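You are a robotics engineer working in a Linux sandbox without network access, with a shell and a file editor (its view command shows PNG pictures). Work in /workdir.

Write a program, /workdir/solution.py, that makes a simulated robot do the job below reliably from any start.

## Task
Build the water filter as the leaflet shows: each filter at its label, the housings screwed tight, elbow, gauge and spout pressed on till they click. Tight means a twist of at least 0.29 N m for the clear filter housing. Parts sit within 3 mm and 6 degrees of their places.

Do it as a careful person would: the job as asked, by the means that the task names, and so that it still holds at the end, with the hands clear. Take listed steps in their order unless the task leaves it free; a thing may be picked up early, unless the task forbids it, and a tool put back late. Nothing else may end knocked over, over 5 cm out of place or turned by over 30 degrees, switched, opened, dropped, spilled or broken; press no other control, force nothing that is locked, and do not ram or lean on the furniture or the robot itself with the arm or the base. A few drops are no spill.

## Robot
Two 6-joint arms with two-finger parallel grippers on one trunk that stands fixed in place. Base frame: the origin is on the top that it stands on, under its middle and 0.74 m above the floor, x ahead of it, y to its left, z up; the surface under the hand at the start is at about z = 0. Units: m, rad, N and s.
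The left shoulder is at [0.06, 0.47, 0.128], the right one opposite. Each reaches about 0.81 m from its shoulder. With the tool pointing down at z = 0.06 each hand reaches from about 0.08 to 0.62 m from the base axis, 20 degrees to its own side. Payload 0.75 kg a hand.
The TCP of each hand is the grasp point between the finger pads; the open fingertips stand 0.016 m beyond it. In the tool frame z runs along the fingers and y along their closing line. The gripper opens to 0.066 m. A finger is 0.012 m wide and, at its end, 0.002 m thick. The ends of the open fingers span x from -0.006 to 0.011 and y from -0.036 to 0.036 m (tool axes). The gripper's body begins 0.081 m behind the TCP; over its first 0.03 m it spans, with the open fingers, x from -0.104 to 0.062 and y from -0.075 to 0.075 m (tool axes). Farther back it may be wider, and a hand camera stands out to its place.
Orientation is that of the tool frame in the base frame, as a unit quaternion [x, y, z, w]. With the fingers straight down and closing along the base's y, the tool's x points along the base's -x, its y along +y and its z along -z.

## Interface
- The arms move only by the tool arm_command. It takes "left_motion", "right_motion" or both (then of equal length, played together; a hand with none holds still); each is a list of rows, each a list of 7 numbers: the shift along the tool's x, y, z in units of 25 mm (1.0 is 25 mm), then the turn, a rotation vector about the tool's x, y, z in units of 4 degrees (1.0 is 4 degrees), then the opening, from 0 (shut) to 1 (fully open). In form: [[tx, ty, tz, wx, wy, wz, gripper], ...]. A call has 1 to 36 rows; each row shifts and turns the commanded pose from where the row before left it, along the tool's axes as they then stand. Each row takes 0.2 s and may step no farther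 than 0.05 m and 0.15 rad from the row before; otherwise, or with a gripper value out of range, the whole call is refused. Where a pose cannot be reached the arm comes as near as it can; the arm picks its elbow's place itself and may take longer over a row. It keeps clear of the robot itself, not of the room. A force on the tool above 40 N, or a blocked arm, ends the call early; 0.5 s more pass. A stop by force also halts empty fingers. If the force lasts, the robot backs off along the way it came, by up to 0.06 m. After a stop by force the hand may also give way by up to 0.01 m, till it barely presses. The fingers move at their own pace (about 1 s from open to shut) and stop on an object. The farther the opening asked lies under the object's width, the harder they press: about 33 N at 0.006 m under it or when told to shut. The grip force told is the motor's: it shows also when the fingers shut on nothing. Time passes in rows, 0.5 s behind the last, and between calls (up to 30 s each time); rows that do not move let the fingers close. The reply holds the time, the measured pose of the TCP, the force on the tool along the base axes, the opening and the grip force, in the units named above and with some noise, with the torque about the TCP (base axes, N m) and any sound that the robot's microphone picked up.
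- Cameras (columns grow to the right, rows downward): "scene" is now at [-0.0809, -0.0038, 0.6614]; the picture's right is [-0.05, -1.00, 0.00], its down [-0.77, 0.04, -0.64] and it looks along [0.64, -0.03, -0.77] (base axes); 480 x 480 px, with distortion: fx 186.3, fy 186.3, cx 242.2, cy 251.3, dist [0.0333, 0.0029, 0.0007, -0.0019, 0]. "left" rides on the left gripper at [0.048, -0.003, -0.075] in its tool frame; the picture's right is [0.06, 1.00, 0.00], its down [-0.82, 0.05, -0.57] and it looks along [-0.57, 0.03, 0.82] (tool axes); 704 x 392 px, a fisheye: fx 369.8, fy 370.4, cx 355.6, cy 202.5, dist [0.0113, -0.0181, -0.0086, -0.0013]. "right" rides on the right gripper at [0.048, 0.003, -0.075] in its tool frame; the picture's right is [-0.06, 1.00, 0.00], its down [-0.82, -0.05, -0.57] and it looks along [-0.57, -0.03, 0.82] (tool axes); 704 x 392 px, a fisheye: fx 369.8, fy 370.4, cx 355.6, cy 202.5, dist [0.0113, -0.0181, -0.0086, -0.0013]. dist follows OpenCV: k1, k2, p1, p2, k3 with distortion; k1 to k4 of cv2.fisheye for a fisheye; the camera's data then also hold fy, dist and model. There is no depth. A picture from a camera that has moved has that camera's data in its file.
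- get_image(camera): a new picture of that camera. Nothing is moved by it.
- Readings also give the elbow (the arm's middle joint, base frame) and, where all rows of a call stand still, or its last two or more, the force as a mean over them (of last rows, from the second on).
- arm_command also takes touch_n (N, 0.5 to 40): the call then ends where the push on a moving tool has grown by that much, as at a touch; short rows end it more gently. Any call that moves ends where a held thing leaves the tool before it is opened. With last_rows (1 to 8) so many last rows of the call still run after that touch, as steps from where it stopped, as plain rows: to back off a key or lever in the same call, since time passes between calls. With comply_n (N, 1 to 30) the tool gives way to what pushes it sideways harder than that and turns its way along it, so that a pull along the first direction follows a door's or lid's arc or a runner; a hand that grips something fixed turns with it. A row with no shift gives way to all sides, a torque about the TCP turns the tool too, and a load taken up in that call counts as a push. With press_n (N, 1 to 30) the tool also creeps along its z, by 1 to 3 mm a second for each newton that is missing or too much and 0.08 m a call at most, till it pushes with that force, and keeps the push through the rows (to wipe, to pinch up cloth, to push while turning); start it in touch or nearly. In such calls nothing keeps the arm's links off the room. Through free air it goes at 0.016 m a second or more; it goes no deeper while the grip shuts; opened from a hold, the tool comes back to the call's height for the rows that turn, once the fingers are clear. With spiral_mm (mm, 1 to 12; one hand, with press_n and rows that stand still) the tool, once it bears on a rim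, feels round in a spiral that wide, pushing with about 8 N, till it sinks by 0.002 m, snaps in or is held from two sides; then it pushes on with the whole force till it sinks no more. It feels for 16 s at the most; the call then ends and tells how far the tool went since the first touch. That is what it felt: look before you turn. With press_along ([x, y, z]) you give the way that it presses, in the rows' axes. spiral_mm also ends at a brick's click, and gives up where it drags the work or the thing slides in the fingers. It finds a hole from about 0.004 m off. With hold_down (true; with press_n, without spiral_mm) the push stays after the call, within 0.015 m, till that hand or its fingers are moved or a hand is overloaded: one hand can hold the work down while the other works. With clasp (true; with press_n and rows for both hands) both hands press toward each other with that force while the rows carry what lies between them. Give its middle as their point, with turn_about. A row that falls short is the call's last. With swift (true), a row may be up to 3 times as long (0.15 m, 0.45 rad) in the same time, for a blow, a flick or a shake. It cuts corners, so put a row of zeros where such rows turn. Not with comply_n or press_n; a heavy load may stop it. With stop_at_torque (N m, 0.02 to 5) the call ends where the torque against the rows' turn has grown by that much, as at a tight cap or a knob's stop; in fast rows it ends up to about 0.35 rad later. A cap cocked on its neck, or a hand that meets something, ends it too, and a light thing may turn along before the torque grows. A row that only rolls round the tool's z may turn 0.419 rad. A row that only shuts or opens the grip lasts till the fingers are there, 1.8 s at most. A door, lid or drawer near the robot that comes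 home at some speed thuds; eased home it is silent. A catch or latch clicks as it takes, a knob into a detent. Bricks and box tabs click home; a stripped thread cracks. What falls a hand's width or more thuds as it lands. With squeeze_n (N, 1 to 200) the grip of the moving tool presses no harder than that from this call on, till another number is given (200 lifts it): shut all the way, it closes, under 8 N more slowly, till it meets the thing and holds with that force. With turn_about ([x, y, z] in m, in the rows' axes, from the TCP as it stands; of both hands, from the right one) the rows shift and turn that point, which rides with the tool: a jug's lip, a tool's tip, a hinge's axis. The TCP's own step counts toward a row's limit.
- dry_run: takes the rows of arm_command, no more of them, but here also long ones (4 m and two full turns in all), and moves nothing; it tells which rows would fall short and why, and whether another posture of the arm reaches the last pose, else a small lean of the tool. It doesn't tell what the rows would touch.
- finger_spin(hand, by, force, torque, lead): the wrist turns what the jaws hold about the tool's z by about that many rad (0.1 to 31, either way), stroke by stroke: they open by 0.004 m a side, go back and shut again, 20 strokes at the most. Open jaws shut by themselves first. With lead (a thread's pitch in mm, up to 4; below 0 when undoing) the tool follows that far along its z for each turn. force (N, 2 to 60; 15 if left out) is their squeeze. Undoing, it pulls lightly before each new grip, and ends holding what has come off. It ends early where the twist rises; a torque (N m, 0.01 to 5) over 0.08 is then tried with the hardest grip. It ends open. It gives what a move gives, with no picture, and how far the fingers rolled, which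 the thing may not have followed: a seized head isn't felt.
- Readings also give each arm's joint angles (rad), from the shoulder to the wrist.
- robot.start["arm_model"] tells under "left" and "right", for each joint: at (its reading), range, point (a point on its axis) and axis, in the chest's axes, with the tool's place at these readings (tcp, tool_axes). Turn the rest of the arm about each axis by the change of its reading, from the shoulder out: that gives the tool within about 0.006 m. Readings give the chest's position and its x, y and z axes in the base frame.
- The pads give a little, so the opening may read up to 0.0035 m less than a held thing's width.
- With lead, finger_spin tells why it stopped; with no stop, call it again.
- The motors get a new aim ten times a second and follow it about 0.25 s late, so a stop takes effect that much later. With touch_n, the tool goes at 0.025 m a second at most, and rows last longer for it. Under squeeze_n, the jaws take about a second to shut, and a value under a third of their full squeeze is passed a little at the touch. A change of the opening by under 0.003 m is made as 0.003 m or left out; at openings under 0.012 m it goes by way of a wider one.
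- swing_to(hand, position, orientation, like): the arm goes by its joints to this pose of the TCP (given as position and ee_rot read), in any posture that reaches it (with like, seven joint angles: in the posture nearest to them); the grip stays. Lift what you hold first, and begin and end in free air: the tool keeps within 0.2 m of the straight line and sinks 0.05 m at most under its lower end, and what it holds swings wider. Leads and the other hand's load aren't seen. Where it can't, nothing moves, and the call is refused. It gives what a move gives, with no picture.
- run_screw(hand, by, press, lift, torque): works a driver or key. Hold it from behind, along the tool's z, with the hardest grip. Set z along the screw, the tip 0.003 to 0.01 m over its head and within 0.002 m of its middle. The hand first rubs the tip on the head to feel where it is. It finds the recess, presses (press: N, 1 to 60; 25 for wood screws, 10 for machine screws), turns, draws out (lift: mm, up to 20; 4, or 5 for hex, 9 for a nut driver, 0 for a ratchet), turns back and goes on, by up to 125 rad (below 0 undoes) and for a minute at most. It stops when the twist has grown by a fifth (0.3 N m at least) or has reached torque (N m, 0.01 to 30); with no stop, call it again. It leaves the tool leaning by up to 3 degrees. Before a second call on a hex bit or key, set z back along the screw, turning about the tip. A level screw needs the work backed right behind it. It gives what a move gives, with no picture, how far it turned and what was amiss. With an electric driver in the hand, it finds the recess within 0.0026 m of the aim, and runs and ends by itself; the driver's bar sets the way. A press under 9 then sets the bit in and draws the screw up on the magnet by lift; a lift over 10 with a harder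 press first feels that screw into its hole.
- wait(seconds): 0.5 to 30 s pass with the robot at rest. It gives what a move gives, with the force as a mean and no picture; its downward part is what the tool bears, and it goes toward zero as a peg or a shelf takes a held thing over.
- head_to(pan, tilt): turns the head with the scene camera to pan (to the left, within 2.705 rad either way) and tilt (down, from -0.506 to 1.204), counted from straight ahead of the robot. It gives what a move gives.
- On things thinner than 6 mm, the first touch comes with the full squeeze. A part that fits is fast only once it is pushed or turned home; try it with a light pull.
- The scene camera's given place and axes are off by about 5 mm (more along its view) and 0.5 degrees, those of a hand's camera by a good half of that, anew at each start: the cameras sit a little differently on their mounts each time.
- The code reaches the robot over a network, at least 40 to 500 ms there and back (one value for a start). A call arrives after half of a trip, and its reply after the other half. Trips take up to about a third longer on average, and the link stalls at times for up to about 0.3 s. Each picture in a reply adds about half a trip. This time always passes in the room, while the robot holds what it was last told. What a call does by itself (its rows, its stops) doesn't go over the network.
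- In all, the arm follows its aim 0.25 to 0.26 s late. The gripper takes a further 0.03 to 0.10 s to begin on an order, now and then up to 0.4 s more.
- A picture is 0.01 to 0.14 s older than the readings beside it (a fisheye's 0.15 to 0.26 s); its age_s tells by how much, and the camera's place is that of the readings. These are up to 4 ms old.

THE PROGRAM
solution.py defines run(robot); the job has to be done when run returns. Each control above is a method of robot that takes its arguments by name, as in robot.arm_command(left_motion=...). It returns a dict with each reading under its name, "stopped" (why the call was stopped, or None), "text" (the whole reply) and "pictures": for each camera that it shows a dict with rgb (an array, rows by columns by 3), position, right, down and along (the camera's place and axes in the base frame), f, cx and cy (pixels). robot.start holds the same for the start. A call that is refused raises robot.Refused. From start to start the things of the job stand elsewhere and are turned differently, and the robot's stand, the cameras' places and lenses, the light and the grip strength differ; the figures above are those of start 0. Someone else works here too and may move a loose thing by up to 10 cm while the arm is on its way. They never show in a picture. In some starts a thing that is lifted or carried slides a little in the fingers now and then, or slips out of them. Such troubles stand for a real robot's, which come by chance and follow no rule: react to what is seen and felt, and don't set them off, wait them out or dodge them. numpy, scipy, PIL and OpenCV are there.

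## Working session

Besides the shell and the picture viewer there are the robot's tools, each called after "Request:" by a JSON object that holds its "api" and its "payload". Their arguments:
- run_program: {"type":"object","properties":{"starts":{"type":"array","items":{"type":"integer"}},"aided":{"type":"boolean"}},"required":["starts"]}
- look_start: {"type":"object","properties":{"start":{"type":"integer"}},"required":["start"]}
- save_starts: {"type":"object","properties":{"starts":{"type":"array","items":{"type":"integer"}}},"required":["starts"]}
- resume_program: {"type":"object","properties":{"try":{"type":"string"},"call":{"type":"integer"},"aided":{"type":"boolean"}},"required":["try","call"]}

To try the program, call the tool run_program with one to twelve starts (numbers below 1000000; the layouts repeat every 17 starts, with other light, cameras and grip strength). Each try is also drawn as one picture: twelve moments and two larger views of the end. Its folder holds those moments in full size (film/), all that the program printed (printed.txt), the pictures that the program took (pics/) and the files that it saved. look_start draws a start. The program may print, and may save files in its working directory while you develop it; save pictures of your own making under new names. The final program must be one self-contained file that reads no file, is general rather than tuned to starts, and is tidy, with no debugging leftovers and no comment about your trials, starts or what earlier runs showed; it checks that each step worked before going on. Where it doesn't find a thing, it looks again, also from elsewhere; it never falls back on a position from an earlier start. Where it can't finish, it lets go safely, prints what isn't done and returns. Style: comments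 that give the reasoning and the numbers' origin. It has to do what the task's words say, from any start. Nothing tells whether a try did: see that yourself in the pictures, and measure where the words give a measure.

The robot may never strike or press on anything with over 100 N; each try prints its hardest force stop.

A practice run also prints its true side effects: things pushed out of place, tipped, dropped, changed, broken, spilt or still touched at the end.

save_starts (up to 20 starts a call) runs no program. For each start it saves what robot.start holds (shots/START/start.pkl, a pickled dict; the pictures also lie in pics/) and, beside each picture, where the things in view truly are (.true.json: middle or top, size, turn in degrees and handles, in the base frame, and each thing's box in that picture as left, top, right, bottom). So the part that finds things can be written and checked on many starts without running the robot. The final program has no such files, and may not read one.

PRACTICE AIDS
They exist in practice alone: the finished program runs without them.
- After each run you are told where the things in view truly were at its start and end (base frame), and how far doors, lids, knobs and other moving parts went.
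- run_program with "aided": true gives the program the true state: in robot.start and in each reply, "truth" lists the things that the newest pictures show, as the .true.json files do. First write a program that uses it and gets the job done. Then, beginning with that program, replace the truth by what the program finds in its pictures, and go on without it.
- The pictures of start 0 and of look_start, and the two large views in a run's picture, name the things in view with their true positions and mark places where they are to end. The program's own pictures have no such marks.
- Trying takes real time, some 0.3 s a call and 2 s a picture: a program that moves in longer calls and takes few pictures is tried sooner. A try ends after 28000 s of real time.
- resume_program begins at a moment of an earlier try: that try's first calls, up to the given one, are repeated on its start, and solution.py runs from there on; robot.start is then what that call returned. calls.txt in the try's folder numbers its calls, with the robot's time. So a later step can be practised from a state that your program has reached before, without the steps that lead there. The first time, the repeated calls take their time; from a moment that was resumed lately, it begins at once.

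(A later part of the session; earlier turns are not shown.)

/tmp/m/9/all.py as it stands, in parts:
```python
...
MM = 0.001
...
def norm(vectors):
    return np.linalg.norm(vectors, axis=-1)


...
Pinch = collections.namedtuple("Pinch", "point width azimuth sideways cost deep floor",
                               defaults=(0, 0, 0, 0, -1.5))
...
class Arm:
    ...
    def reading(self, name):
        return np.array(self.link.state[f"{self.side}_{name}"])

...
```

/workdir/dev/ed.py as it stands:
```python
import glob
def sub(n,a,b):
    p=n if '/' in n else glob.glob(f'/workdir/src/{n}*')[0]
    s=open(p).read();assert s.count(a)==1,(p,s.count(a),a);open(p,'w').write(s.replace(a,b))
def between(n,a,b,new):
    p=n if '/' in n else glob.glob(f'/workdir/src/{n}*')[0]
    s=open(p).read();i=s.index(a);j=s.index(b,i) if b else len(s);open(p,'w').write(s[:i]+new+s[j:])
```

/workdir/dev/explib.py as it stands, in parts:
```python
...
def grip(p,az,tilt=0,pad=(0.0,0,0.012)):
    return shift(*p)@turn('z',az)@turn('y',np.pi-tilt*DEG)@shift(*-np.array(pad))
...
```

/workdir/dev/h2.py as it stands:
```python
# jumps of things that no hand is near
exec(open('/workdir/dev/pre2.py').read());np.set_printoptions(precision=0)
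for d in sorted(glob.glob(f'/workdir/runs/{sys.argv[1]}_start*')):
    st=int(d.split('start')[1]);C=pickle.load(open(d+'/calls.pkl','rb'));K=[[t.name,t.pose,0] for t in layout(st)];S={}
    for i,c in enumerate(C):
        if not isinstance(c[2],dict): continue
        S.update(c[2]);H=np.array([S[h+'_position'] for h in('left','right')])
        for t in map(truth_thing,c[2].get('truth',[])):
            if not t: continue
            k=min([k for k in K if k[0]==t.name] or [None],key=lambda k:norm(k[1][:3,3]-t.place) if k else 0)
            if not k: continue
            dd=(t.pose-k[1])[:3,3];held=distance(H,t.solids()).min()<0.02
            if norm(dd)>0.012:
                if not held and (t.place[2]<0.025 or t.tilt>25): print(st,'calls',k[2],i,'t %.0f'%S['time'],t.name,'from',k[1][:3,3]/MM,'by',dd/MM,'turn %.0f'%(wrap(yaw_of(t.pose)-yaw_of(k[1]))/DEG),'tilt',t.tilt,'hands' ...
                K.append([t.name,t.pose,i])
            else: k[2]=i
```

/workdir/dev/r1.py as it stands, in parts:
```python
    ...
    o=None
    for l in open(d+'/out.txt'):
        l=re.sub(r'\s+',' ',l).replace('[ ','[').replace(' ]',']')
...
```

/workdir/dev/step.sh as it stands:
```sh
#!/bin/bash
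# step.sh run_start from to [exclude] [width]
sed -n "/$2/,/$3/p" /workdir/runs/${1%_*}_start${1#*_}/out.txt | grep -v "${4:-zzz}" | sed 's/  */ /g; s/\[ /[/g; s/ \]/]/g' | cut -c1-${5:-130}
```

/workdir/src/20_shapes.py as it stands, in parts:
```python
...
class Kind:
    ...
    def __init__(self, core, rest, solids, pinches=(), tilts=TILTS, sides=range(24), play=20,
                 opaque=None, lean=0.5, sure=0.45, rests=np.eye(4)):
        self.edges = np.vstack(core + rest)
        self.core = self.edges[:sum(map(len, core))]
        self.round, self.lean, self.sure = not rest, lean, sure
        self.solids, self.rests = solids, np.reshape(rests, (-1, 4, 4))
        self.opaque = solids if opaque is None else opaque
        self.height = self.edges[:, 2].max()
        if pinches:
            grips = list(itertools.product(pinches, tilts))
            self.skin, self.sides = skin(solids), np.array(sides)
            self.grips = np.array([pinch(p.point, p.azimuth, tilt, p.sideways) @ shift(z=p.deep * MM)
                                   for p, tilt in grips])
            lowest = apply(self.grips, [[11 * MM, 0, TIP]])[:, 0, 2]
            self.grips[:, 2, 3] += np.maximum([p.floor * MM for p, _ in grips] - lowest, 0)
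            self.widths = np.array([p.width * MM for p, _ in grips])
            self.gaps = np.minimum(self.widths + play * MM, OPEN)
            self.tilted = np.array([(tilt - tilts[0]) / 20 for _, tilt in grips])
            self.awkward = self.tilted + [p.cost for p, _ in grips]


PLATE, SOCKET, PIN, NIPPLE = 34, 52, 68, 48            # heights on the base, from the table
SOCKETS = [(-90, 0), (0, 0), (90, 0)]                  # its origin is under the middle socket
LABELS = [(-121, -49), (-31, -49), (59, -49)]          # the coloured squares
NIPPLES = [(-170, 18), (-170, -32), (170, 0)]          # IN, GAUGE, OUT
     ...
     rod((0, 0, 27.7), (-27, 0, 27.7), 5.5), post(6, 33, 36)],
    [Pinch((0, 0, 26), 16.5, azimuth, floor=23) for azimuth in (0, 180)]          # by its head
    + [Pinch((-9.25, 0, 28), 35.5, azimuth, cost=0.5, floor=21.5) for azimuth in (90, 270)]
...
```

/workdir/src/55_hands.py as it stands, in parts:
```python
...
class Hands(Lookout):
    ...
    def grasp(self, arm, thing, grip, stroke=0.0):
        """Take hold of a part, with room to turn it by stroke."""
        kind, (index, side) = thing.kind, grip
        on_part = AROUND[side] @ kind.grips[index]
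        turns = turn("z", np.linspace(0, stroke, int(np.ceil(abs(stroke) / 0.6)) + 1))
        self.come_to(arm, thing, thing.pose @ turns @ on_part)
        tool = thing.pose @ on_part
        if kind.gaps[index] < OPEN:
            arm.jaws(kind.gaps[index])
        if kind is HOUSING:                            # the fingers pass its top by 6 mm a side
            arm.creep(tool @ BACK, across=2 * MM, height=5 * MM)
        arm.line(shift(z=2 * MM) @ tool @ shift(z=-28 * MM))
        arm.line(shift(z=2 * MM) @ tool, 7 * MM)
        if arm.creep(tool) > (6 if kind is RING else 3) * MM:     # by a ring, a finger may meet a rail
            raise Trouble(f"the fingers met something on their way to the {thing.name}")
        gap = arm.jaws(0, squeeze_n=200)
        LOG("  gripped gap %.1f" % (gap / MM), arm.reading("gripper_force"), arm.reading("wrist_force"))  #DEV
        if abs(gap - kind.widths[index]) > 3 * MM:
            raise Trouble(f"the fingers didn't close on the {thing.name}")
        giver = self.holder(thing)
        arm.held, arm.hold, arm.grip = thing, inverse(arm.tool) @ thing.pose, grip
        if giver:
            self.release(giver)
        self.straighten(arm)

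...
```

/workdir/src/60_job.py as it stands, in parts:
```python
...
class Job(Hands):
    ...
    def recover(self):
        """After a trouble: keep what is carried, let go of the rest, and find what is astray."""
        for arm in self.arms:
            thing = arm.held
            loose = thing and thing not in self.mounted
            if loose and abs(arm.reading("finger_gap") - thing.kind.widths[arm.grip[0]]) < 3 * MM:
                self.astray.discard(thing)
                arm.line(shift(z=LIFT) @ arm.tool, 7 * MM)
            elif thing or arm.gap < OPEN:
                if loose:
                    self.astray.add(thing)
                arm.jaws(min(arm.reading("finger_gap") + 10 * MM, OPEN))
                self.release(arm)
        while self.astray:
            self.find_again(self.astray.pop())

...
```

Request:
{"api": "run_program", "payload": {"starts": [34,38,42,43,44,49], "aided": true}}

```text
start 34: the program ran to its end; ended at 1184 s after 767 calls; force stops 0; side effects: none; picture: runs/023_start34/film.png
truly, at the start (base frame, m): filter base middle [0.282, -0.078, 0.034], turned -145.0 degrees; sealing ring middle [0.284, 0.254, 0.014], turned -90.0 degrees; white sediment filter middle [0.384, -0.339, 0.054], turned -82.0 degrees; sealing ring middle [0.374, 0.254, 0.014], turned -90.0 degrees; black carbon filter middle [0.473, -0.326, 0.054], turned -82.0 degrees; sealing ring middle [0.464, 0.253, 0.014], turned -90.0 degrees; orange resin filter middle [0.309, -0.343, 0.054], turned -122.0 degrees; clear filter housing middle [0.285, 0.35, 0.065], turned -90.0 degrees; clear filter housing middle [0.375, 0.35, 0.065], turned -90.0 degrees; clear filter housing middle [0.465, 0.349, 0.065], turned -90.0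 degrees; inlet elbow middle [0.303, -0.444, 0.022], turned -82.0 degrees; pressure gauge middle [0.368, -0.435, 0.022], turned -82.0 degrees; swan neck spout middle [0.494, -0.422, 0.098], turned 98.0 degrees; grey tray middle [0.375, 0.302, 0.007], turned -90.0 degrees; grey tray middle [0.391, -0.387, 0.01], turned -82.0 degrees; water filter leaflet middle [0.623, -0.035, 0.133], turned -90.0 degrees
truly, at the end (base frame, m): filter base middle [0.284, -0.076, 0.034], turned -145.0 degrees; sealing ring middle [0.216, -0.136, 0.036], turned -173.0 degrees; white sediment filter middle [0.364, -0.034, 0.102], turned -151.0 degrees; sealing ring middle [0.363, -0.034, 0.036], turned -130.0 degrees; black carbon filter middle [0.291, -0.086, 0.102], turned -47.0 degrees; sealing ring middle [0.291, -0.085, 0.036], turned 141.0 degrees; orange resin filter middle [0.217, -0.137, 0.102], turned -102.0 degrees; clear filter housing middle [0.29, -0.085, 0.099], turned 44.0 degrees; clear filter housing middle [0.364, -0.034, 0.099], turned -76.0 degrees; clear filter housing middle [0.217, -0.137, 0.099], turned 89.0 degrees; inlet elbow middle [0.446, 0.002, 0.052], turned -145.0 degrees; pressure gauge middle [0.411, 0.038, 0.052], turned -145.0 degrees; swan neck spout middle [0.133, -0.156, 0.129], turned -147.0 degrees; grey tray middle [0.389, -0.387, 0.01], turned -82.0 degrees; grey tray middle [0.375, 0.301, 0.007], turned -90.0 degrees; folded teal t-shirt middle [0.184, 0.721, 0.03], turned -89.0 degrees

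start 38: the program ran to its end; ended at 1053 s after 746 calls; force stops 0; side effects: none; picture: runs/023_start38/film.png
truly, at the start (base frame, m): filter base middle [0.285, 0.022, 0.034], turned -141.0 degrees; sealing ring middle [0.285, 0.311, 0.014], turned -91.0 degrees; white sediment filter middle [0.399, -0.303, 0.054], turned -94.0 degrees; sealing ring middle [0.375, 0.31, 0.014], turned -91.0 degrees; black carbon filter middle [0.468, -0.267, 0.054], turned -90.0 degrees; sealing ring middle [0.465, 0.308, 0.014], turned -91.0 degrees; orange resin filter middle [0.278, -0.297, 0.054], turned 93.0 degrees; clear filter housing middle [0.286, 0.407, 0.065], turned -91.0 degrees; clear filter housing middle [0.376, 0.406, 0.065], turned -91.0 degrees; clear filter housing middle [0.466, 0.404, 0.065], turned -91.0 degrees; inlet elbow middle [0.283, -0.359, 0.022], turned -90.0 degrees; pressure gauge middle [0.348, -0.36, 0.022], turned -90.0 degrees; swan neck spout middle [0.476, -0.365, 0.098], turned 90.0 degrees; grey tray middle [0.376, 0.358, 0.007], turned -91.0 degrees; grey tray middle [0.378, -0.315, 0.01], turned -90.0 degrees; water filter leaflet middle [0.623, 0.015, 0.133], turned -90.0 degrees
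truly, at the end (base frame, m): filter base middle [0.286, 0.022, 0.034], turned -141.0 degrees; sealing ring middle [0.293, 0.013, 0.036], turned -95.0 degrees; white sediment filter middle [0.363, 0.07, 0.102], turned 33.0 degrees; sealing ring middle [0.363, 0.069, 0.036], turned 158.0 degrees; black carbon filter middle [0.293, 0.012, 0.102], turned 24.0 degrees; sealing ring middle [0.224, -0.044, 0.036], turned -125.0 degrees; orange resin filter middle [0.223, -0.044, 0.102], turned 178.0 degrees; clear filter housing middle [0.293, 0.013, 0.099], turned -100.0 degrees; clear filter housing middle [0.363, 0.069, 0.099], turned -12.0 degrees; clear filter housing middle [0.223, -0.044, 0.099], turned -131.0 degrees; inlet elbow middle [0.443, 0.111, 0.052], turned -141.0 degrees; pressure gauge middle [0.405, 0.144, 0.052], turned -141.0 degrees; swan neck spout middle [0.141, -0.069, 0.129], turned -142.0 degrees; grey tray middle [0.376, 0.358, 0.007], turned -91.0 degrees; grey tray middle [0.376, -0.316, 0.01], turned -90.0 degrees; folded teal t-shirt middle [0.183, 0.771, 0.03], turned -89.0 degrees

start 42: the program ran to its end; ended at 1216 s after 733 calls; force stops 0; side effects: none; picture: runs/023_start42/film.png
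truly, at the start (base frame, m): filter base middle [0.281, 0.106, 0.034], turned 34.0 degrees; sealing ring middle [0.283, 0.354, 0.014], turned -89.0 degrees; white sediment filter middle [0.368, -0.265, 0.054], turned 88.0 degrees; sealing ring middle [0.373, 0.356, 0.014], turned -89.0 degrees; black carbon filter middle [0.46, -0.241, 0.054], turned -92.0 degrees; sealing ring middle [0.463, 0.358, 0.014], turned -89.0 degrees; orange resin filter middle [0.318, -0.228, 0.054], turned -2.0 degrees; clear filter housing middle [0.281, 0.45, 0.065], turned -89.0 degrees; clear filter housing middle [0.371, 0.452, 0.065], turned -89.0 degrees; clear filter housing middle [0.461, 0.454, 0.065], turned -89.0 degrees; inlet elbow middle [0.272, -0.325, 0.022], turned -92.0 degrees; pressure gauge middle [0.337, -0.329, 0.022], turned -92.0 degrees; swan neck spout middle [0.464, -0.339, 0.098], turned 88.0 degrees; grey tray middle [0.368, -0.285, 0.01], turned -92.0 degrees; water filter leaflet middle [0.624, 0.05, 0.133], turned -91.0 degrees; grey tray middle [0.372, 0.404, 0.007], turned -89.0 degrees
truly, at the end (base frame, m): filter base middle [0.281, 0.107, 0.034], turned 35.0 degrees; white sediment filter middle [0.2, 0.065, 0.102], turned 62.0 degrees; sealing ring middle [0.348, 0.168, 0.036], turned 171.0 degrees; black carbon filter middle [0.274, 0.117, 0.102], turned -27.0 degrees; sealing ring middle [0.274, 0.117, 0.036], turned -179.0 degrees; orange resin filter middle [0.347, 0.169, 0.102], turned -88.0 degrees; clear filter housing middle [0.2, 0.066, 0.099], turned 179.0 degrees; clear filter housing middle [0.348, 0.168, 0.099], turned 179.0 degrees; clear filter housing middle [0.274, 0.117, 0.099], turned -135.0 degrees; inlet elbow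 middle [0.117, 0.03, 0.052], turned 37.0 degrees; pressure gauge middle [0.152, -0.006, 0.052], turned 35.0 degrees; swan neck spout middle [0.432, 0.187, 0.129], turned 35.0 degrees; grey tray middle [0.373, 0.404, 0.007], turned -89.0 degrees; grey tray middle [0.369, -0.285, 0.01], turned -92.0 degrees
elbow: the fingers didn't close on the elbow
elbow: the fingers didn't close on the elbow

start 43: the program ran to its end; ended at 900 s after 634 calls; force stops 0; side effects: none; picture: runs/023_start43/film.png
truly, at the start (base frame, m): filter base middle [0.264, 0.016, 0.034], turned 73.0 degrees; sealing ring middle [0.238, 0.307, 0.014], turned -90.0 degrees; white sediment filter middle [0.3, -0.32, 0.054], turned -152.0 degrees; sealing ring middle [0.328, 0.307, 0.014], turned -90.0 degrees; black carbon filter middle [0.42, -0.275, 0.054], turned -86.0 degrees; sealing ring middle [0.418, 0.307, 0.014], turned -90.0 degrees; orange resin filter middle [0.251, -0.275, 0.054], turned -120.0 degrees; clear filter housing middle [0.238, 0.403, 0.065], turned -90.0 degrees; clear filter housing middle [0.328, 0.403, 0.065], turned -90.0 degrees; clear filter housing middle [0.418, 0.403, 0.065], turned -90.0 degrees; inlet elbow middle [0.242, -0.38, 0.022], turned -86.0 degrees; pressure gauge middle [0.307, -0.376, 0.022], turned -86.0 degrees; swan neck spout middle [0.434, -0.372, 0.098], turned 94.0 degrees; grey tray middle [0.333, -0.329, 0.01], turned -86.0 degrees; grey tray middle [0.328, 0.355, 0.007], turned -90.0 degrees; water filter leaflet middle [0.582, 0.047, 0.133], turned -91.0 degrees
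truly, at the end (base frame, m): filter base middle [0.264, 0.016, 0.034], turned 73.0 degrees; sealing ring middle [0.226, -0.067, 0.036], turned 118.0 degrees; white sediment filter middle [0.227, -0.067, 0.102], turned -138.0 degrees; sealing ring middle [0.252, 0.019, 0.036], turned 137.0 degrees; black carbon filter middle [0.252, 0.019, 0.102], turned -26.0 degrees; sealing ring middle [0.278, 0.105, 0.036], turned -131.0 degrees; orange resin filter middle [0.278, 0.106, 0.102], turned 27.0 degrees; clear filter housing middle [0.278, 0.105, 0.099], turned -157.0 degrees; clear filter housing middle [0.227, -0.067, 0.099], turned -128.0 degrees; clear filter housing middle [0.253, 0.019, 0.099], turned 172.0 degrees; inlet elbow middle [0.184, -0.146, 0.052], turned 73.0 degrees; pressure gauge middle [0.234, -0.153, 0.052], turned 74.0 degrees; swan neck spout middle [0.332, 0.173, 0.129], turned 73.0 degrees; grey tray middle [0.328, 0.355, 0.007], turned -90.0 degrees; grey tray middle [0.334, -0.33, 0.01], turned -86.0 degrees; folded teal t-shirt middle [0.134, 0.771, 0.03], turned -89.0 degrees

start 44: the program ran to its end; ended at 1224 s after 711 calls; force stops 0; side effects: none; picture: runs/023_start44/film.png
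truly, at the start (base frame, m): filter base middle [0.324, 0.012, 0.034], turned 133.0 degrees; sealing ring middle [0.282, 0.306, 0.014], turned -91.0 degrees; white sediment filter middle [0.33, -0.303, 0.054], turned 3.0 degrees; sealing ring middle [0.372, 0.305, 0.014], turned -91.0 degrees; black carbon filter middle [0.453, -0.273, 0.054], turned -92.0 degrees; sealing ring middle [0.462, 0.303, 0.014], turned -91.0 degrees; orange resin filter middle [0.276, -0.236, 0.054], turned -168.0 degrees; clear filter housing middle [0.283, 0.402, 0.065], turned -91.0 degrees; clear filter housing middle [0.373, 0.4, 0.065], turned -91.0 degrees; clear filter housing middle [0.463, 0.399, 0.065], turned -91.0 degrees; inlet elbow middle [0.264, -0.357, 0.022], turned -92.0 degrees; pressure gauge middle [0.329, -0.361, 0.022], turned -92.0 degrees; swan neck spout middle [0.456, -0.371, 0.098], turned 88.0 degrees; grey tray middle [0.361, -0.317, 0.01], turned -92.0 degrees; grey tray middle [0.373, 0.353, 0.007], turned -91.0 degrees; water filter leaflet middle [0.623, 0.015, 0.133], turned -90.0 degrees
truly, at the end (base frame, m): filter base middle [0.325, 0.012, 0.034], turned 133.0 degrees; sealing ring middle [0.316, 0.003, 0.036], turned -124.0 degrees; white sediment filter middle [0.377, -0.062, 0.102], turned 16.0 degrees; sealing ring middle [0.378, -0.061, 0.036], turned 69.0 degrees; black carbon filter middle [0.316, 0.004, 0.102], turned -19.0 degrees; sealing ring middle [0.254, 0.07, 0.036], turned 16.0 degrees; orange resin filter middle [0.254, 0.069, 0.102], turned 101.0 degrees; clear filter housing middle [0.377, -0.062, 0.099], turned -83.0 degrees; clear filter housing middle [0.316, 0.004, 0.099], turned -158.0 degrees; clear filter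 housing middle [0.254, 0.069, 0.099], turned 172.0 degrees; inlet elbow middle [0.424, -0.138, 0.052], turned 133.0 degrees; pressure gauge middle [0.455, -0.098, 0.052], turned 133.0 degrees; swan neck spout middle [0.223, 0.15, 0.129], turned 133.0 degrees; grey tray middle [0.374, 0.35, 0.007], turned -90.0 degrees; grey tray middle [0.362, -0.318, 0.01], turned -92.0 degrees; folded teal t-shirt middle [0.184, 0.771, 0.03], turned -89.0 degrees

start 49: the program ran to its end; ended at 1221 s after 888 calls; force stops 0; side effects: none; picture: runs/023_start49/film.png
truly, at the start (base frame, m): filter base middle [0.304, -0.027, 0.034], turned 2.0 degrees; sealing ring middle [0.269, 0.297, 0.014], turned -88.0 degrees; white sediment filter middle [0.407, -0.241, 0.054], turned -143.0 degrees; sealing ring middle [0.359, 0.301, 0.014], turned -88.0 degrees; black carbon filter middle [0.468, -0.267, 0.054], turned -90.0 degrees; sealing ring middle [0.449, 0.304, 0.014], turned -88.0 degrees; orange resin filter middle [0.288, -0.267, 0.054], turned -90.0 degrees; clear filter housing middle [0.266, 0.393, 0.065], turned -88.0 degrees; clear filter housing middle [0.356, 0.396, 0.065], turned -88.0 degrees; clear filter housing middle [0.446, 0.4, 0.065], turned -88.0 degrees; inlet elbow middle [0.283, -0.359, 0.022], turned -90.0 degrees; pressure gauge middle [0.348, -0.36, 0.022], turned -90.0 degrees; swan neck spout middle [0.476, -0.365, 0.098], turned 90.0 degrees; grey tray middle [0.378, -0.315, 0.01], turned -90.0 degrees; water filter leaflet middle [0.623, 0.015, 0.133], turned -90.0 degrees; grey tray middle [0.358, 0.348, 0.007], turned -88.0 degrees
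truly, at the end (base frame, m): filter base middle [0.304, -0.027, 0.034], turned 2.0 degrees; sealing ring middle [0.214, -0.019, 0.036], turned 128.0 degrees; white sediment filter middle [0.214, -0.019, 0.102], turned -126.0 degrees; sealing ring middle [0.303, -0.015, 0.036], turned -147.0 degrees; black carbon filter middle [0.303, -0.015, 0.102], turned -109.0 degrees; sealing ring middle [0.393, -0.012, 0.036], turned -126.0 degrees; orange resin filter middle [0.393, -0.012, 0.102], turned 33.0 degrees; clear filter housing middle [0.303, -0.015, 0.099], turned 119.0 degrees; clear filter housing middle [0.213, -0.019, 0.099], turned -46.0 degrees; clear filter housing middle [0.393, -0.012, 0.099], turned 148.0 degrees; inlet elbow middle [0.125, -0.004, 0.052], turned 2.0 degrees; pressure gauge middle [0.135, -0.054, 0.052], turned 2.0 degrees; swan neck spout middle [0.474, -0.042, 0.129], turned 2.0 degrees; grey tray middle [0.359, 0.346, 0.007], turned -88.0 degrees; grey tray middle [0.376, -0.316, 0.01], turned -90.0 degrees; folded teal t-shirt middle [0.183, 0.771, 0.03], turned -89.0 degrees
elbow: the fingers didn't close on the elbow
elbow: the fingers didn't close on the elbow
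elbow: the fingers didn't close on the elbow
elbow: the fingers didn't close on the elbow
elbow: the fingers didn't close on the elbow
elbow: the fingers didn't close on the elbow
gauge: the gauge isn't where it should be
```

```bash
cd /workdir; dev/step.sh 023_49 "STEP elbow 0" "STEP spout" "register\|creep\|neck\|face\|press" 170 | head -110
```

```text
[612 845s] STEP elbow 0
[612 845s] plan elbow right grip 0 0 turn 0 [inf 1.4]
[614 851s] inspect 1 elbow 0.68 at [280.2 -366.4 2.8] lean 1.8 yaw -89.2 ERR [1.5 -2.5 -1.2] 0.6
[622 860s] gripped gap 20.4 31.3 [0.6 0.2 0.]
[622 860s] TROUBLE the fingers didn't close on the elbow
[622 860s] STEP elbow 1
[625 864s] plan elbow right grip 0 0 turn 0 [inf 3.2]
[627 866s] inspect 1 elbow 0.66 at [280.2 -366.2 2.7] lean 1.7 yaw -89.6 ERR [1.5 -2.3 -1.3] 0.1
[632 871s] gripped gap 20.4 31.4 [-1.2 0.2 3.1]
[632 871s] TROUBLE the fingers didn't close on the elbow
[632 871s] STEP elbow 2
[635 875s] plan elbow right grip 0 0 turn 0 [inf 5.2]
[637 877s] inspect 1 elbow 0.71 at [280.4 -366.5 2.3] lean 1.7 yaw -89.6 ERR [1.6 -2.6 -1.7] 0.2
[643 884s] gripped gap 20.4 30.8 [-0.8 -0.2 4.6]
[643 884s] TROUBLE the fingers didn't close on the elbow
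[643 884s] STEP elbow 3
[646 888s] plan elbow right grip 0 0 turn 0 [inf 7.2]
[648 889s] inspect 1 elbow 0.66 at [279.8 -366.4 2.4] lean 1.7 yaw -90.1 ERR [1.2 -2.5 -1.6] 0.6
[653 895s] gripped gap 20.3 31.3 [-0.6 0.5 4.2]
[653 895s] TROUBLE the fingers didn't close on the elbow
[653 895s] STEP elbow 4
[656 899s] plan elbow right grip 0 0 turn 0 [inf 9.2 inf inf 9.2 9.8 inf inf 9.8 12.8 inf inf 13.1 15.2]
[658 902s] inspect 1 elbow 0.67 at [280. -365.8 2.7] lean 1.6 yaw -90.1 ERR [1.3 -1.9 -1.3] -0.4
[663 908s] gripped gap 20.4 30.8 [-1.3 -1. 1.9]
[663 908s] TROUBLE the fingers didn't close on the elbow
[663 908s] STEP elbow 5
[666 911s] plan elbow right grip 4 0 turn 9 RELAY [100. 100. 0.] [inf 11. inf inf 9.2 9.8 inf inf 9.8 12.8 inf inf 13.1 15.2]
[668 919s] inspect 1 elbow 0.63 at [277.4 -363.6 2.2] lean 1.4 yaw -90.3 ERR [-0.2 -0.7 -1.8] 0.5
[673 925s] gripped gap 20.4 30.9 [-0.2 0.2 3.]
[673 925s] TROUBLE the fingers didn't close on the elbow
[673 925s] STEP elbow 6
[676 929s] plan elbow right grip 12 0 turn 8 RELAY [100. 100. 0.] [inf 10.6 inf inf 9.1 9.8 inf inf 9.7 12. inf inf 12.8 15.3]
[678 934s] inspect 1 elbow 0.66 at [275.9 -365.7 2.2] lean 1.0 yaw -91.2 ERR [-0.5 -2.8 -1.8] 0.6
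[683 940s] gripped gap 35.2 30.8 [1.4 0.3 0.]
[686 949s] inspect 1 elbow 0.78 at [95.9 95.4 21.2] lean 3.5 yaw 120.5 ERR [0.1 -0.9 0.2] 0.3 tilt 4
[694 956s] ease [109.4 98.6 38.1] sup 3.2
[697 960s] plan elbow left grip 0 0 turn 0 [1.8 2.7]
[700 971s] inspect 1 elbow 0.60 at [101.3 105.7 2.1] lean 0.2 yaw 119.7 ERR [0.5 0.4 2.1] 0.4
[704 976s] gripped gap 16.5 30.1 [-0.3 -0.5 6.2]
[706 982s] detour [0.2 0. 0. 0. 0. 0.] 0.024
[710 992s] inspect 2 onbase elbow 0.56 at [-173. 19.4 76.9] lean 2.1 yaw -12.1 ERR [-0.7 2.2 -0.1] 2.9
[720 1001s] inspect 2 onbase elbow 0.70 at [-169. 17.8 51.7] lean 1.2 yaw -2.0 ERR [0.2 3. 0.7] 1.0 tilt 2
[720 1001s] station 52 miss [1. -0.2 -0.3]
[725 1004s] inspect 2 onbase elbow 0.67 at [-170.2 17.5 51.9] lean 0.9 yaw -0.3 ERR [0.9 1.3 -0.1] 0.7 tilt 1
[725 1004s] station 52 miss [-0.2 -0.5 -0.1]
[730 1009s] ease [129.6 -0.3 75.4] sup -1.2
[732 1009s] inspect 2 onbase elbow 0.68 at [-169.4 18.1 36.3] lean 0.5 yaw -0.6 ERR [0.7 1. 1.3] 0.4 tilt 1
[737 1015s] >> arm_command {} ['heard: snap'] 
[743 1020s] inspect 2 onbase elbow 0.70 at [-169.9 18.4 34.7] lean 0.8 yaw -0.9 ERR [0.2 1.2 0.7] -0.9
[743 1020s] STEP gauge 0
[743 1020s] plan gauge right grip 0 16 turn 0 [inf 0.4]
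[745 1023s] inspect 1 gauge 0.00 at [345.1 -356.8 2.8] lean 1.0 yaw -89.2 ERR [-38.4 -51.4 -1.2] -4.4
[745 1023s] TROUBLE the gauge isn't where it should be
[745 1023s] STEP gauge 1
[752 1043s] search gauge 0.49 at [384. -305.1 3.8] lean 1.9 yaw -84.5 ERR [0.5 0.4 -0.2] 0.2
[752 1043s] plan gauge right grip 0 16 turn 0 [inf 2.5]
[754 1046s] inspect 1 gauge 0.87 at [383.8 -305.6 7.5] lean 2.0 yaw -84.8 ERR [0.4 -0.2 3.5] -0.1
[760 1053s] gripped gap 38.5 31.5 [-1. 0. 0.5]
[765 1064s] inspect 2 onbase gauge 0.80 at [-168.1 -31. 75.] lean 2.0 yaw -1.1 ERR [0.7 1.2 2.] -0.1 tilt 1
[773 1070s] inspect 2 onbase gauge 0.83 at [-169.7 -32.7 50.3] lean 0.2 yaw 0.2 ERR [0.2 0.4 0.3] 0.2 tilt 1
[773 1070s] station 52 miss [0.4 -0.7 -1.7]
[779 1074s] inspect 2 onbase gauge 0.87 at [-170.1 -31.8 36.2] lean 0.3 yaw -0.4 ERR [-0.2 1.3 1.2] -0.4
[784 1080s] >> arm_command {} ['heard: snap'] 
[790 1085s] inspect 2 onbase gauge 0.91 at [-170.2 -32.3 34.5] lean 0.2 yaw -0.1 ERR [-0.4 0.8 0.5] -0.1
[790 1085s] STEP spout 0
```

```bash
cd /workdir; dev/step.sh 023_42 "STEP elbow 0" "STEP gauge" "register\|creep\|neck\|face\|press" 170 | head -70
```

```text
[560 936s] STEP elbow 0
[560 936s] plan elbow right grip 0 0 turn 0 [inf 1.6]
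[562 943s] inspect 1 elbow 0.62 at [269.1 -334.9 4.2] lean 0.8 yaw -92.3 ERR [-1.2 -1.7 0.2] -0.2
[567 951s] gripped gap 20.5 33.5 [0.6 0.9 4.5]
[567 951s] TROUBLE the fingers didn't close on the elbow
[567 951s] STEP elbow 1
[570 956s] plan elbow right grip 0 0 turn 0 [inf 3.4]
[572 958s] inspect 1 elbow 0.64 at [270.5 -335. 4.9] lean 0.8 yaw -91.6 ERR [-0.8 -1.8 0.9] 0.5
[577 965s] gripped gap 20.5 32.8 [-1.6 -1.1 1.8]
[577 965s] TROUBLE the fingers didn't close on the elbow
[577 965s] STEP elbow 2
[580 970s] plan elbow right grip 21 0 turn 0 [inf 4.7]
[582 973s] inspect 1 elbow 0.77 at [271.8 -336.2 3.3] lean 0.7 yaw -91.7 ERR [-0.6 -2.9 -0.7] -0.6
[588 981s] gripped gap 12.7 33.0 [-0.6 -0.1 0.8]
[593 992s] inspect 2 onbase elbow 0.65 at [-170.2 19.4 78.7] lean 2.9 yaw -2.6 ERR [0.5 -0.8 0.7] -1.6 tilt 3
[600 1000s] inspect 2 onbase elbow 0.68 at [-170.1 18.9 51.8] lean 0.7 yaw 0.7 ERR [-0.2 -1.2 -0.2] -1.3 tilt 1
[600 1000s] station 52 miss [-0.6 0.7 -0.2]
[605 1006s] inspect 2 onbase elbow 0.70 at [-169.8 18.7 37.1] lean 0.9 yaw -0.3 ERR [0.1 -1.1 1.1] -0.3 tilt 2
[620 1026s] inspect 2 onbase elbow 0.68 at [-169.9 18.6 35.6] lean 1.2 yaw 1.6 ERR [-0.7 -0.9 0.6] -0.4
[620 1026s] reach over elbow left 0 14
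[624 1035s] inspect 2 onbase elbow 0.69 at [-170. 18.6 35.8] lean 1.2 yaw 1.7 ERR [-0.9 -1. 0.8] -0.3
[634 1052s] >> arm_command {} ['heard: snap'] 
[639 1057s] inspect 2 onbase elbow 0.72 at [-170.4 18.2 34.5] lean 0.9 yaw 2.2 ERR [-0.7 -0.5 0.5] 0.2
[639 1057s] STEP gauge 0
```

```bash
cd /workdir; cat > dev/u1.py <<'E'
# u1.py RUN : calls per step, last twists, spirals, largest press
import sys,glob,re
for d in sorted(glob.glob(f'/workdir/runs/{sys.argv[1]}_start*')):
    T=open(d+'/out.txt').read();P=re.split(r'\[(\d+) \d+s\] (?:STEP|END) (.*)\n',T);o=[]
    for k in range(1,len(P)-3,3):
        n,name,b=int(P[k+3])-int(P[k]),P[k+1],P[k+2];s=name[:2]+name[-3:].replace(' ','.')[name[-3].isalpha():]+':%d'%n
        tw=re.findall(r'twist (\S+)',b)
        if tw: s+='(T%s)'%tw[-1]
        if 'spiral [' in b: s+='(sp%d)'%b.count('spiral [')
        pr=re.findall(r'press (\d+) \[.*?\] \[(.*?)\]',b)
        if pr: s+='(P%dx%.0f)'%(sum(p[0]=='6' for p in pr),max(float(p[1].split()[2]) for p in pr))
        if 'TROUBLE' in b: s+='!'
        o.append(s)
    print(d.split('/')[-1],' '.join(o))
E
python3 dev/u1.py 023; python3 dev/h2.py 023; for s in 34 38 42 43 44 49; do grep -h "check housing" runs/023_start$s/out.txt | tr -s ' ' | tr '\n' ' '; echo; done
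```

```text
023_start34 fi.0:3 ca.0:26 fi.0:13 ri1.0:41 ri2.0:54 ri3.0:68 fi1.0:31 fi2.0:32 fi3.0:31 ho1.0:114(T0.48) ho2.0:94(T0.50) ho3.0:86(T0.62) el.0:70(P1x27) ga.0:57(P1x25) sp.0:47(P1x31)
023_start38 fi.0:3 ca.0:26 fi.0:13 ri1.0:54 ri2.0:60 ri3.0:41 fi1.0:35 fi2.0:32 fi3.0:28 ho1.0:93(T0.47) ho2.0:82(T0.48) ho3.0:90(T0.51) el.0:75(sp1)(P1x22) ga.0:60(P1x21) sp.0:54(P1x22)
023_start42 fi.0:3 ca.0:26 fi.0:13 ri1.0:74 ri2.0:49 ri3.0:46 fi1.0:35 fi2.0:29 fi3.0:40 ho1.0:80(T0.58) ho2.0:86(T0.51) ho3.0:79(T0.68) el.0:7! el.1:10! el.2:62(P2x33) ga.0:34(P1x20) sp.0:60(P1x24)
023_start43 fi.0:3 ca.0:26 fi.0:13 ri1.0:33 ri2.0:54 ri3.0:31 fi1.0:29 fi2.0:30 fi3.0:35 ho1.0:92(T0.54) ho2.0:86(T0.46)(sp1) ho3.0:84(T0.45) el.0:42(P1x23) ga.0:32(P1x25) sp.0:44(P1x25)
023_start44 fi.0:3 ca.0:26 fi.0:13 ri1.0:68 ri2.0:51 ri3.0:29 fi1.0:29 fi2.0:27 fi3.0:30 ho1.0:120(T0.53) ho2.0:96(T0.46) ho3.0:88(T0.51) el.0:41(P1x25) ga.0:44(P1x24) sp.0:46(P1x26)
023_start49 fi.0:3 ca.0:26 fi.0:13 ri1.0:36 ri2.0:51 ri3.0:69 fi1.0:31 fi2.0:41 fi3.0:28 ho1.0:90(T0.55) ho2.0:95(T0.47) ho3.0:129(T0.53) el.0:10! el.1:10! el.2:11! el.3:10! el.4:10! el.5:10! el.6:70(P1x24) ga.0:2! ga.1:45(P1x29) sp.0:98(P1x27)
49 calls 743 744 t 1023 gauge from [ 348. -360.    4.] by [40. 51.  0.] turn 5 tilt 0 hands [438.  88.]
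[413 595s] check housing [ 0.2 -0.5 -0.5] lean 0.6 [507 752s] check housing [ 0.1 -0.2 0.5] lean 0.2 [593 912s] check housing [0.2 0.3 0.3] lean 0.0 
[385 500s] check housing [ 1.1 -0.2 0.3] lean 0.7 [467 622s] check housing [-1. -0.4 0.1] lean 0.3 [557 754s] check housing [ 0.4 0.4 -0.1] lean 0.4 
[395 644s] check housing [-0.2 -1.1 0. ] lean 1.1 [481 796s] check housing [-0.3 -0.3 0. ] lean 0.8 [560 936s] check housing [-0.3 -1.4 -0.9] lean 1.1 
[346 472s] check housing [-0.3 -0.3 0.6] lean 0.0 [432 612s] check housing [-0.2 -0.4 0.6] lean 0.3 [516 741s] check housing [-0.4 0.7 -0.6] lean 0.6 
[396 655s] check housing [0.4 0.4 0.9] lean 0.1 [492 828s] check housing [0.1 0.6 0. ] lean 0.3 [580 993s] check housing [ 0.4 0.5 -0.5] lean 0.6 
[388 493s] check housing [-0.5 -0.2 -0.4] lean 0.4 [483 639s] check housing [-0.1 1.2 -0.2] lean 0.7 [612 845s] check housing [ 0.8 -0.1 -0.2] lean 0.2 
```

```bash
cd /workdir; cat > dev/u2.py <<'E'
# u2.py RUN : twist against the housing's true turn, at the end of each housing
import sys,glob,re,pickle,numpy as np
for d in sorted(glob.glob(f'/workdir/runs/{sys.argv[1]}_start*')):
    T=open(d+'/out.txt').read();C=pickle.load(open(d+'/calls.pkl','rb'))
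    for b in re.split(r'STEP ',T):
        tw=re.findall(r'\[(\d+) \d+s\] +twist (\S+) \d+ (\d+)',b)
        if not tw: continue
        tw=tw[-9:];i=int(tw[-1][0]);side=[k for k in C[i][1] if 'motion' in k][0][:-7];p=np.array(C[i][2][side+'_position'])
        def yaw(i):
            H=[t for t in C[i][2].get('truth',[]) if 'housing' in t['name']]
            return min(H,key=lambda t:np.linalg.norm(t['centre'][:2]-p[:2]))['yaw'] if H else np.nan
        print(d[-2:],b[8:11],re.findall(r'plan turn housing (\w)\w+ grip (\d+)',b)[-1],' '.join('%.0f:%s'%((yaw(int(j))-yaw(i)+90)%360-90,t) for j,t,_ in tw))
E
python3 dev/u2.py 023
```

```text
34 1 0 ('r', '0') 73:0.08 61:0.09 50:0.07 38:0.05 27:0.04 15:0.03 4:0.19 2:0.30 0:0.48
34 2 0 ('r', '0') 75:0.07 64:0.10 53:0.07 41:0.09 29:0.04 19:0.07 8:0.02 2:0.24 0:0.50
34 3 0 ('r', '0') 62:0.03 51:0.07 39:0.08 28:0.09 16:0.07 5:0.10 1:0.40 0:0.44 0:0.62
38 1 0 ('l', '0') 68:0.05 57:0.02 46:0.07 34:0.09 23:0.05 11:0.08 2:0.25 2:0.23 0:0.47
38 2 0 ('l', '0') 72:0.04 61:0.06 49:0.08 38:0.05 26:0.04 15:0.05 4:0.16 2:0.27 0:0.48
38 3 0 ('l', '0') 63:0.07 52:0.07 40:0.08 29:0.08 17:0.07 12:0.04 3:0.14 1:0.41 0:0.51
42 1 0 ('l', '0') 56:0.06 44:0.05 33:0.07 22:0.04 10:0.09 3:0.30 2:0.29 2:0.27 0:0.58
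42 2 0 ('l', '0') 65:0.07 54:0.08 42:0.04 31:0.07 19:0.06 9:0.08 2:0.23 1:0.20 0:0.51
42 3 0 ('l', '0') 73:0.03 61:0.03 50:0.06 38:0.05 27:0.06 15:0.03 5:0.18 2:0.42 0:0.68
43 1 0 ('r', '0') 80:0.07 69:0.10 57:0.07 46:0.08 34:0.04 23:0.06 12:0.12 2:0.35 0:0.54
43 2 0 ('r', '0') 79:0.07 68:0.08 56:0.09 45:0.05 33:0.09 22:0.08 10:0.06 2:0.38 0:0.46
43 3 0 ('l', '0') 80:0.03 68:0.02 57:0.06 46:0.07 34:-0.01 23:0.06 11:0.06 2:0.35 0:0.45
44 1 0 ('r', '0') 73:0.06 62:0.06 50:0.06 39:0.07 28:0.03 16:0.07 5:0.14 1:0.44 0:0.53
44 2 0 ('l', '0') 84:0.08 73:0.08 62:0.06 50:0.05 38:0.06 27:0.06 15:0.04 5:0.14 0:0.46
44 3 0 ('l', '0') 58:0.06 47:0.06 35:0.07 24:0.08 12:0.06 3:0.23 2:0.23 2:0.31 0:0.51
49 1 0 ('l', '0') 77:0.08 65:0.01 53:0.08 42:0.02 31:0.06 19:0.06 8:0.04 2:0.31 0:0.55
49 2 0 ('l', '0') 78:0.05 66:0.07 55:0.07 43:0.09 32:0.00 21:0.07 10:0.06 4:0.12 0:0.47
49 3 0 ('r', '1') 71:0.09 60:0.07 48:0.03 37:0.04 25:0.01 14:-0.00 5:0.11 2:0.26 0:0.53
```

```bash
cd /workdir; python3 - <<'E'
exec(open('dev/ed.py').read())
sub('dev/u2.py',"for j,t,_ in tw))","for j,t,_ in tw[-4:]),'after',[int((yaw(j)-yaw(i)+90)%360-90) for j in (i+1,i+2,i+5,len(C)-1) if yaw(j)==yaw(j)])")
sub('20','''    [Pinch((0, 0, 26), 16.5, azimuth, floor=23) for''','''    [Pinch((0, 0, 26), 16.5, azimuth, floor=24) for''')
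sub('20','''            self.awkward = self.tilted + [p.cost for p, _ in grips]
''','''            self.awkward = self.tilted + [p.cost for p, _ in grips]

    def fills(self, gap, grip):
        """Whether the fingers have closed on it; their ends may have caught a collar."""
        return -3 * MM < gap - self.widths[grip[0]] < 5 * MM
''')
sub('55','if abs(gap - kind.widths[index]) > 3 * MM:','if not kind.fills(gap, grip):')
sub('60','''abs(arm.reading("finger_gap") - thing.kind.widths[arm.grip[0]]) < 3 * MM''','''thing.kind.fills(arm.reading("finger_gap"), arm.grip)''')
E
python3 dev/u2.py 023 | cut -c1-100; dev/step.sh 023_49 "STEP spout 0" "END" "register\|creep\|neck\|face" 150;  dev/step.sh 023_34 "STEP spout 0" "END" "register\|creep\|neck\|face" 150
```

```text
34 1 0 ('r', '0') 15:0.03 4:0.19 2:0.30 0:0.48 after [0, 0, 0, 0]
34 2 0 ('r', '0') 19:0.07 8:0.02 2:0.24 0:0.50 after [0, 0, 0, 0]
34 3 0 ('r', '0') 5:0.10 1:0.40 0:0.44 0:0.62 after [-1, -1, -1, -1]
38 1 0 ('l', '0') 11:0.08 2:0.25 2:0.23 0:0.47 after [0, 0, 0, 0]
38 2 0 ('l', '0') 15:0.05 4:0.16 2:0.27 0:0.48 after [0, 0, 0, 0]
38 3 0 ('l', '0') 12:0.04 3:0.14 1:0.41 0:0.51 after [0, 0, 0, 0]
42 1 0 ('l', '0') 3:0.30 2:0.29 2:0.27 0:0.58 after [0, 0, 0, 0]
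42 2 0 ('l', '0') 9:0.08 2:0.23 1:0.20 0:0.51 after [-1, -1, -1, 0]
42 3 0 ('l', '0') 15:0.03 5:0.18 2:0.42 0:0.68 after [0, 0, 0, 0]
43 1 0 ('r', '0') 23:0.06 12:0.12 2:0.35 0:0.54 after [0, 0, 0, 0]
43 2 0 ('r', '0') 22:0.08 10:0.06 2:0.38 0:0.46 after [0, 0, 0, 0]
43 3 0 ('l', '0') 23:0.06 11:0.06 2:0.35 0:0.45 after [0, 0, 0, 0]
44 1 0 ('r', '0') 16:0.07 5:0.14 1:0.44 0:0.53 after [0, 0, 0, 0]
44 2 0 ('l', '0') 27:0.06 15:0.04 5:0.14 0:0.46 after [0, 0, 0, 0]
44 3 0 ('l', '0') 3:0.23 2:0.23 2:0.31 0:0.51 after [0, 0, 0, 0]
49 1 0 ('l', '0') 19:0.06 8:0.04 2:0.31 0:0.55 after [0, 0, 0, 0]
49 2 0 ('l', '0') 21:0.07 10:0.06 4:0.12 0:0.47 after [0, 0, 0, 0]
49 3 0 ('r', '1') 14:-0.00 5:0.11 2:0.26 0:0.53 after [0, 0, 0, 0]
[790 1085s] STEP spout 0
[790 1085s] plan spout right grip 0 1 turn 5 [inf 5.3]
[792 1093s] inspect 1 spout 0.75 at [433.2 -360.9 4.1] lean 4.2 yaw 91.0 ERR [-0.5 0.3 0.1] 0.8 tilt 4
[797 1099s] gripped gap 7.9 31.0 [3.1 -0.8 0.]
[805 1110s] inspect 2 onbase spout 0.78 at [165.5 -1. 73.3] lean 0.4 yaw 76.4 ERR [0.9 0.6 0.8] -0.6
[813 1119s] inspect 2 onbase spout 0.74 at [170.4 0. 51.] lean 0.5 yaw 76.0 ERR [1.6 -0.4 -0.5] 1.0
[813 1119s] station 52 miss [0.4 0.1 -1.]
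[820 1126s] inspect 3 onbase spout 0.71 at [169.7 0.7 35.3] lean 0.5 yaw 73.7 ERR [-0.3 0.8 0.8] -0.3
[827 1136s] inspect 3 onbase spout 0.77 at [169.5 0.2 36.5] lean 5.7 yaw 75.3 ERR [1.2 0.5 0.] 0.3 tilt 6
[827 1136s] plan turn spout left grip 6 -5 stroke -45 of -75 [8.3 9.1]
[833 1146s] inspect 2 onbase spout 0.73 at [169.4 -0.1 35.6] lean 5.7 yaw 75.1 ERR [1.1 0.2 -0.8] 0.1 tilt 6
[842 1156s] gripped gap 7.9 30.5 [-2.3 4.8 0.5]
[848 1164s] inspect 2 onbase spout 0.76 at [170. 0.6 35.5] lean 1.0 yaw 29.4 ERR [1.5 -0.5 -0.6] -0.6 tilt 1
[855 1173s] inspect 2 onbase spout 0.76 at [169.9 0.8 35.5] lean 4.7 yaw 29.5 ERR [0.9 0.2 -0.2] -0.5 tilt 5
[855 1173s] plan turn spout left grip 3 -7 stroke -30 of -30 [5.3 7.5]
[861 1182s] inspect 2 onbase spout 0.74 at [169.9 0.5 35.9] lean 4.9 yaw 29.4 ERR [0.9 -0.2 0.2] -0.6 tilt 5
[866 1189s] gripped gap 7.9 31.2 [-3.6 3.2 0.6]
[872 1196s] inspect 3 onbase spout 0.76 at [170.2 0.4 35.1] lean 0.5 yaw -0.1 ERR [0.9 0.8 0.6] -0.1
[873 1198s] press 6 [0.8 0.2 -0.5] [1.4 -1.5 9.2]
[874 1199s] press 9 [1. 0.2 -0.7] [3.6 -1.9 13.3]
[875 1200s] press 12 [1.3 0.1 -0.9] [-2.7 1.6 14.3]
[876 1201s] press 15 [1.5 -0.1 -1.] [1.4 -0.8 19.5]
[877 1202s] press 18 [1.1 -0.4 -1.2] [-6.2 2.8 20.4]
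[878 1204s] >> arm_command {} ['heard: snap'] 
[878 1204s] press 21 [0.7 -0.5 -2.3] [-1.6 2. 26.7]
[886 1212s] inspect 3 onbase spout 0.82 at [170.2 -0.2 33.9] lean 0.1 yaw -0.3 ERR [0.9 0.2 0.4] -0.3
[888 1221s] END 0
[720 1108s] STEP spout 0
[720 1108s] plan spout right grip 1 -5 turn 0 [inf 2.3]
[722 1114s] inspect 1 spout 0.68 at [462. -423.1 2.7] lean 3.8 yaw 98.5 ERR [4.4 2.2 -2.3] 0.6 tilt 4
[731 1125s] gripped gap 7.8 33.1 [3.5 -1.3 -1.5]
[737 1138s] no route left -37.28945462561784 18 15 from [-1.2 0.2 1.5 -0.4 0.9 0.6] to [-2.2 0.3 1.4 0.8 1.5 -1.6] ends 40.0 40.0
[739 1141s] inspect 2 onbase spout 0.76 at [169.1 5.4 77.2] lean 1.3 yaw 0.1 ERR [-1.2 -0.1 0.1] 0.1 tilt 1
[743 1145s] no route left -36.57870996297468 15 16 from [-1.3 0.4 1. -0.2 1.4 0.4] to [-2.2 0.3 1.4 0.8 1.5 -1.6] ends 40.0 40.0
[745 1149s] inspect 2 onbase spout 0.78 at [170.7 0.3 50.2] lean 0.2 yaw 0.1 ERR [0.5 0.1 -0.3] 0.1
[745 1149s] station 52 miss [-0.4 -0.6 -1.8]
[750 1153s] no route left -36.63043721987778 21 17 from [-1.2 0.1 1.8 -0.8 0.6 1.1] to [-2.2 0.3 1.4 0.8 1.5 -1.6] ends 40.0 40.0
[752 1157s] inspect 2 onbase spout 0.81 at [170.4 -0.1 35.5] lean 1.2 yaw -0.8 ERR [0.5 1.1 0.5] 0.2 tilt 1
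[753 1159s] press 6 [0.4 0.2 -0.3] [-1. -2.1 10.1]
[754 1161s] press 9 [0.5 0.3 -0.5] [-1.9 -3.7 17.2]
[755 1162s] press 12 [-0.3 1.1 -1.6] [-1.2 -3.4 17.7]
[756 1163s] press 15 [-0.6 0.8 -3.7] [-1.8 -1. 19.8]
[757 1165s] >> arm_command {} ['heard: snap'] 
[757 1165s] press 18 [-0.2 -0.1 -5.3] [-0.7 -7.6 31.]
[763 1170s] no route left -36.273002176503056 16 17 from [-1.2 0.6 0.7 -0.3 1.6 0.8] to [-2.2 0.3 1.4 0.8 1.5 -1.6] ends 40.0 40.0
[765 1174s] inspect 3 onbase spout 0.78 at [170.4 0.1 34.2] lean 0.0 yaw -2.0 ERR [-0.3 0.7 0.7] 0.0
[767 1184s] END 0
```

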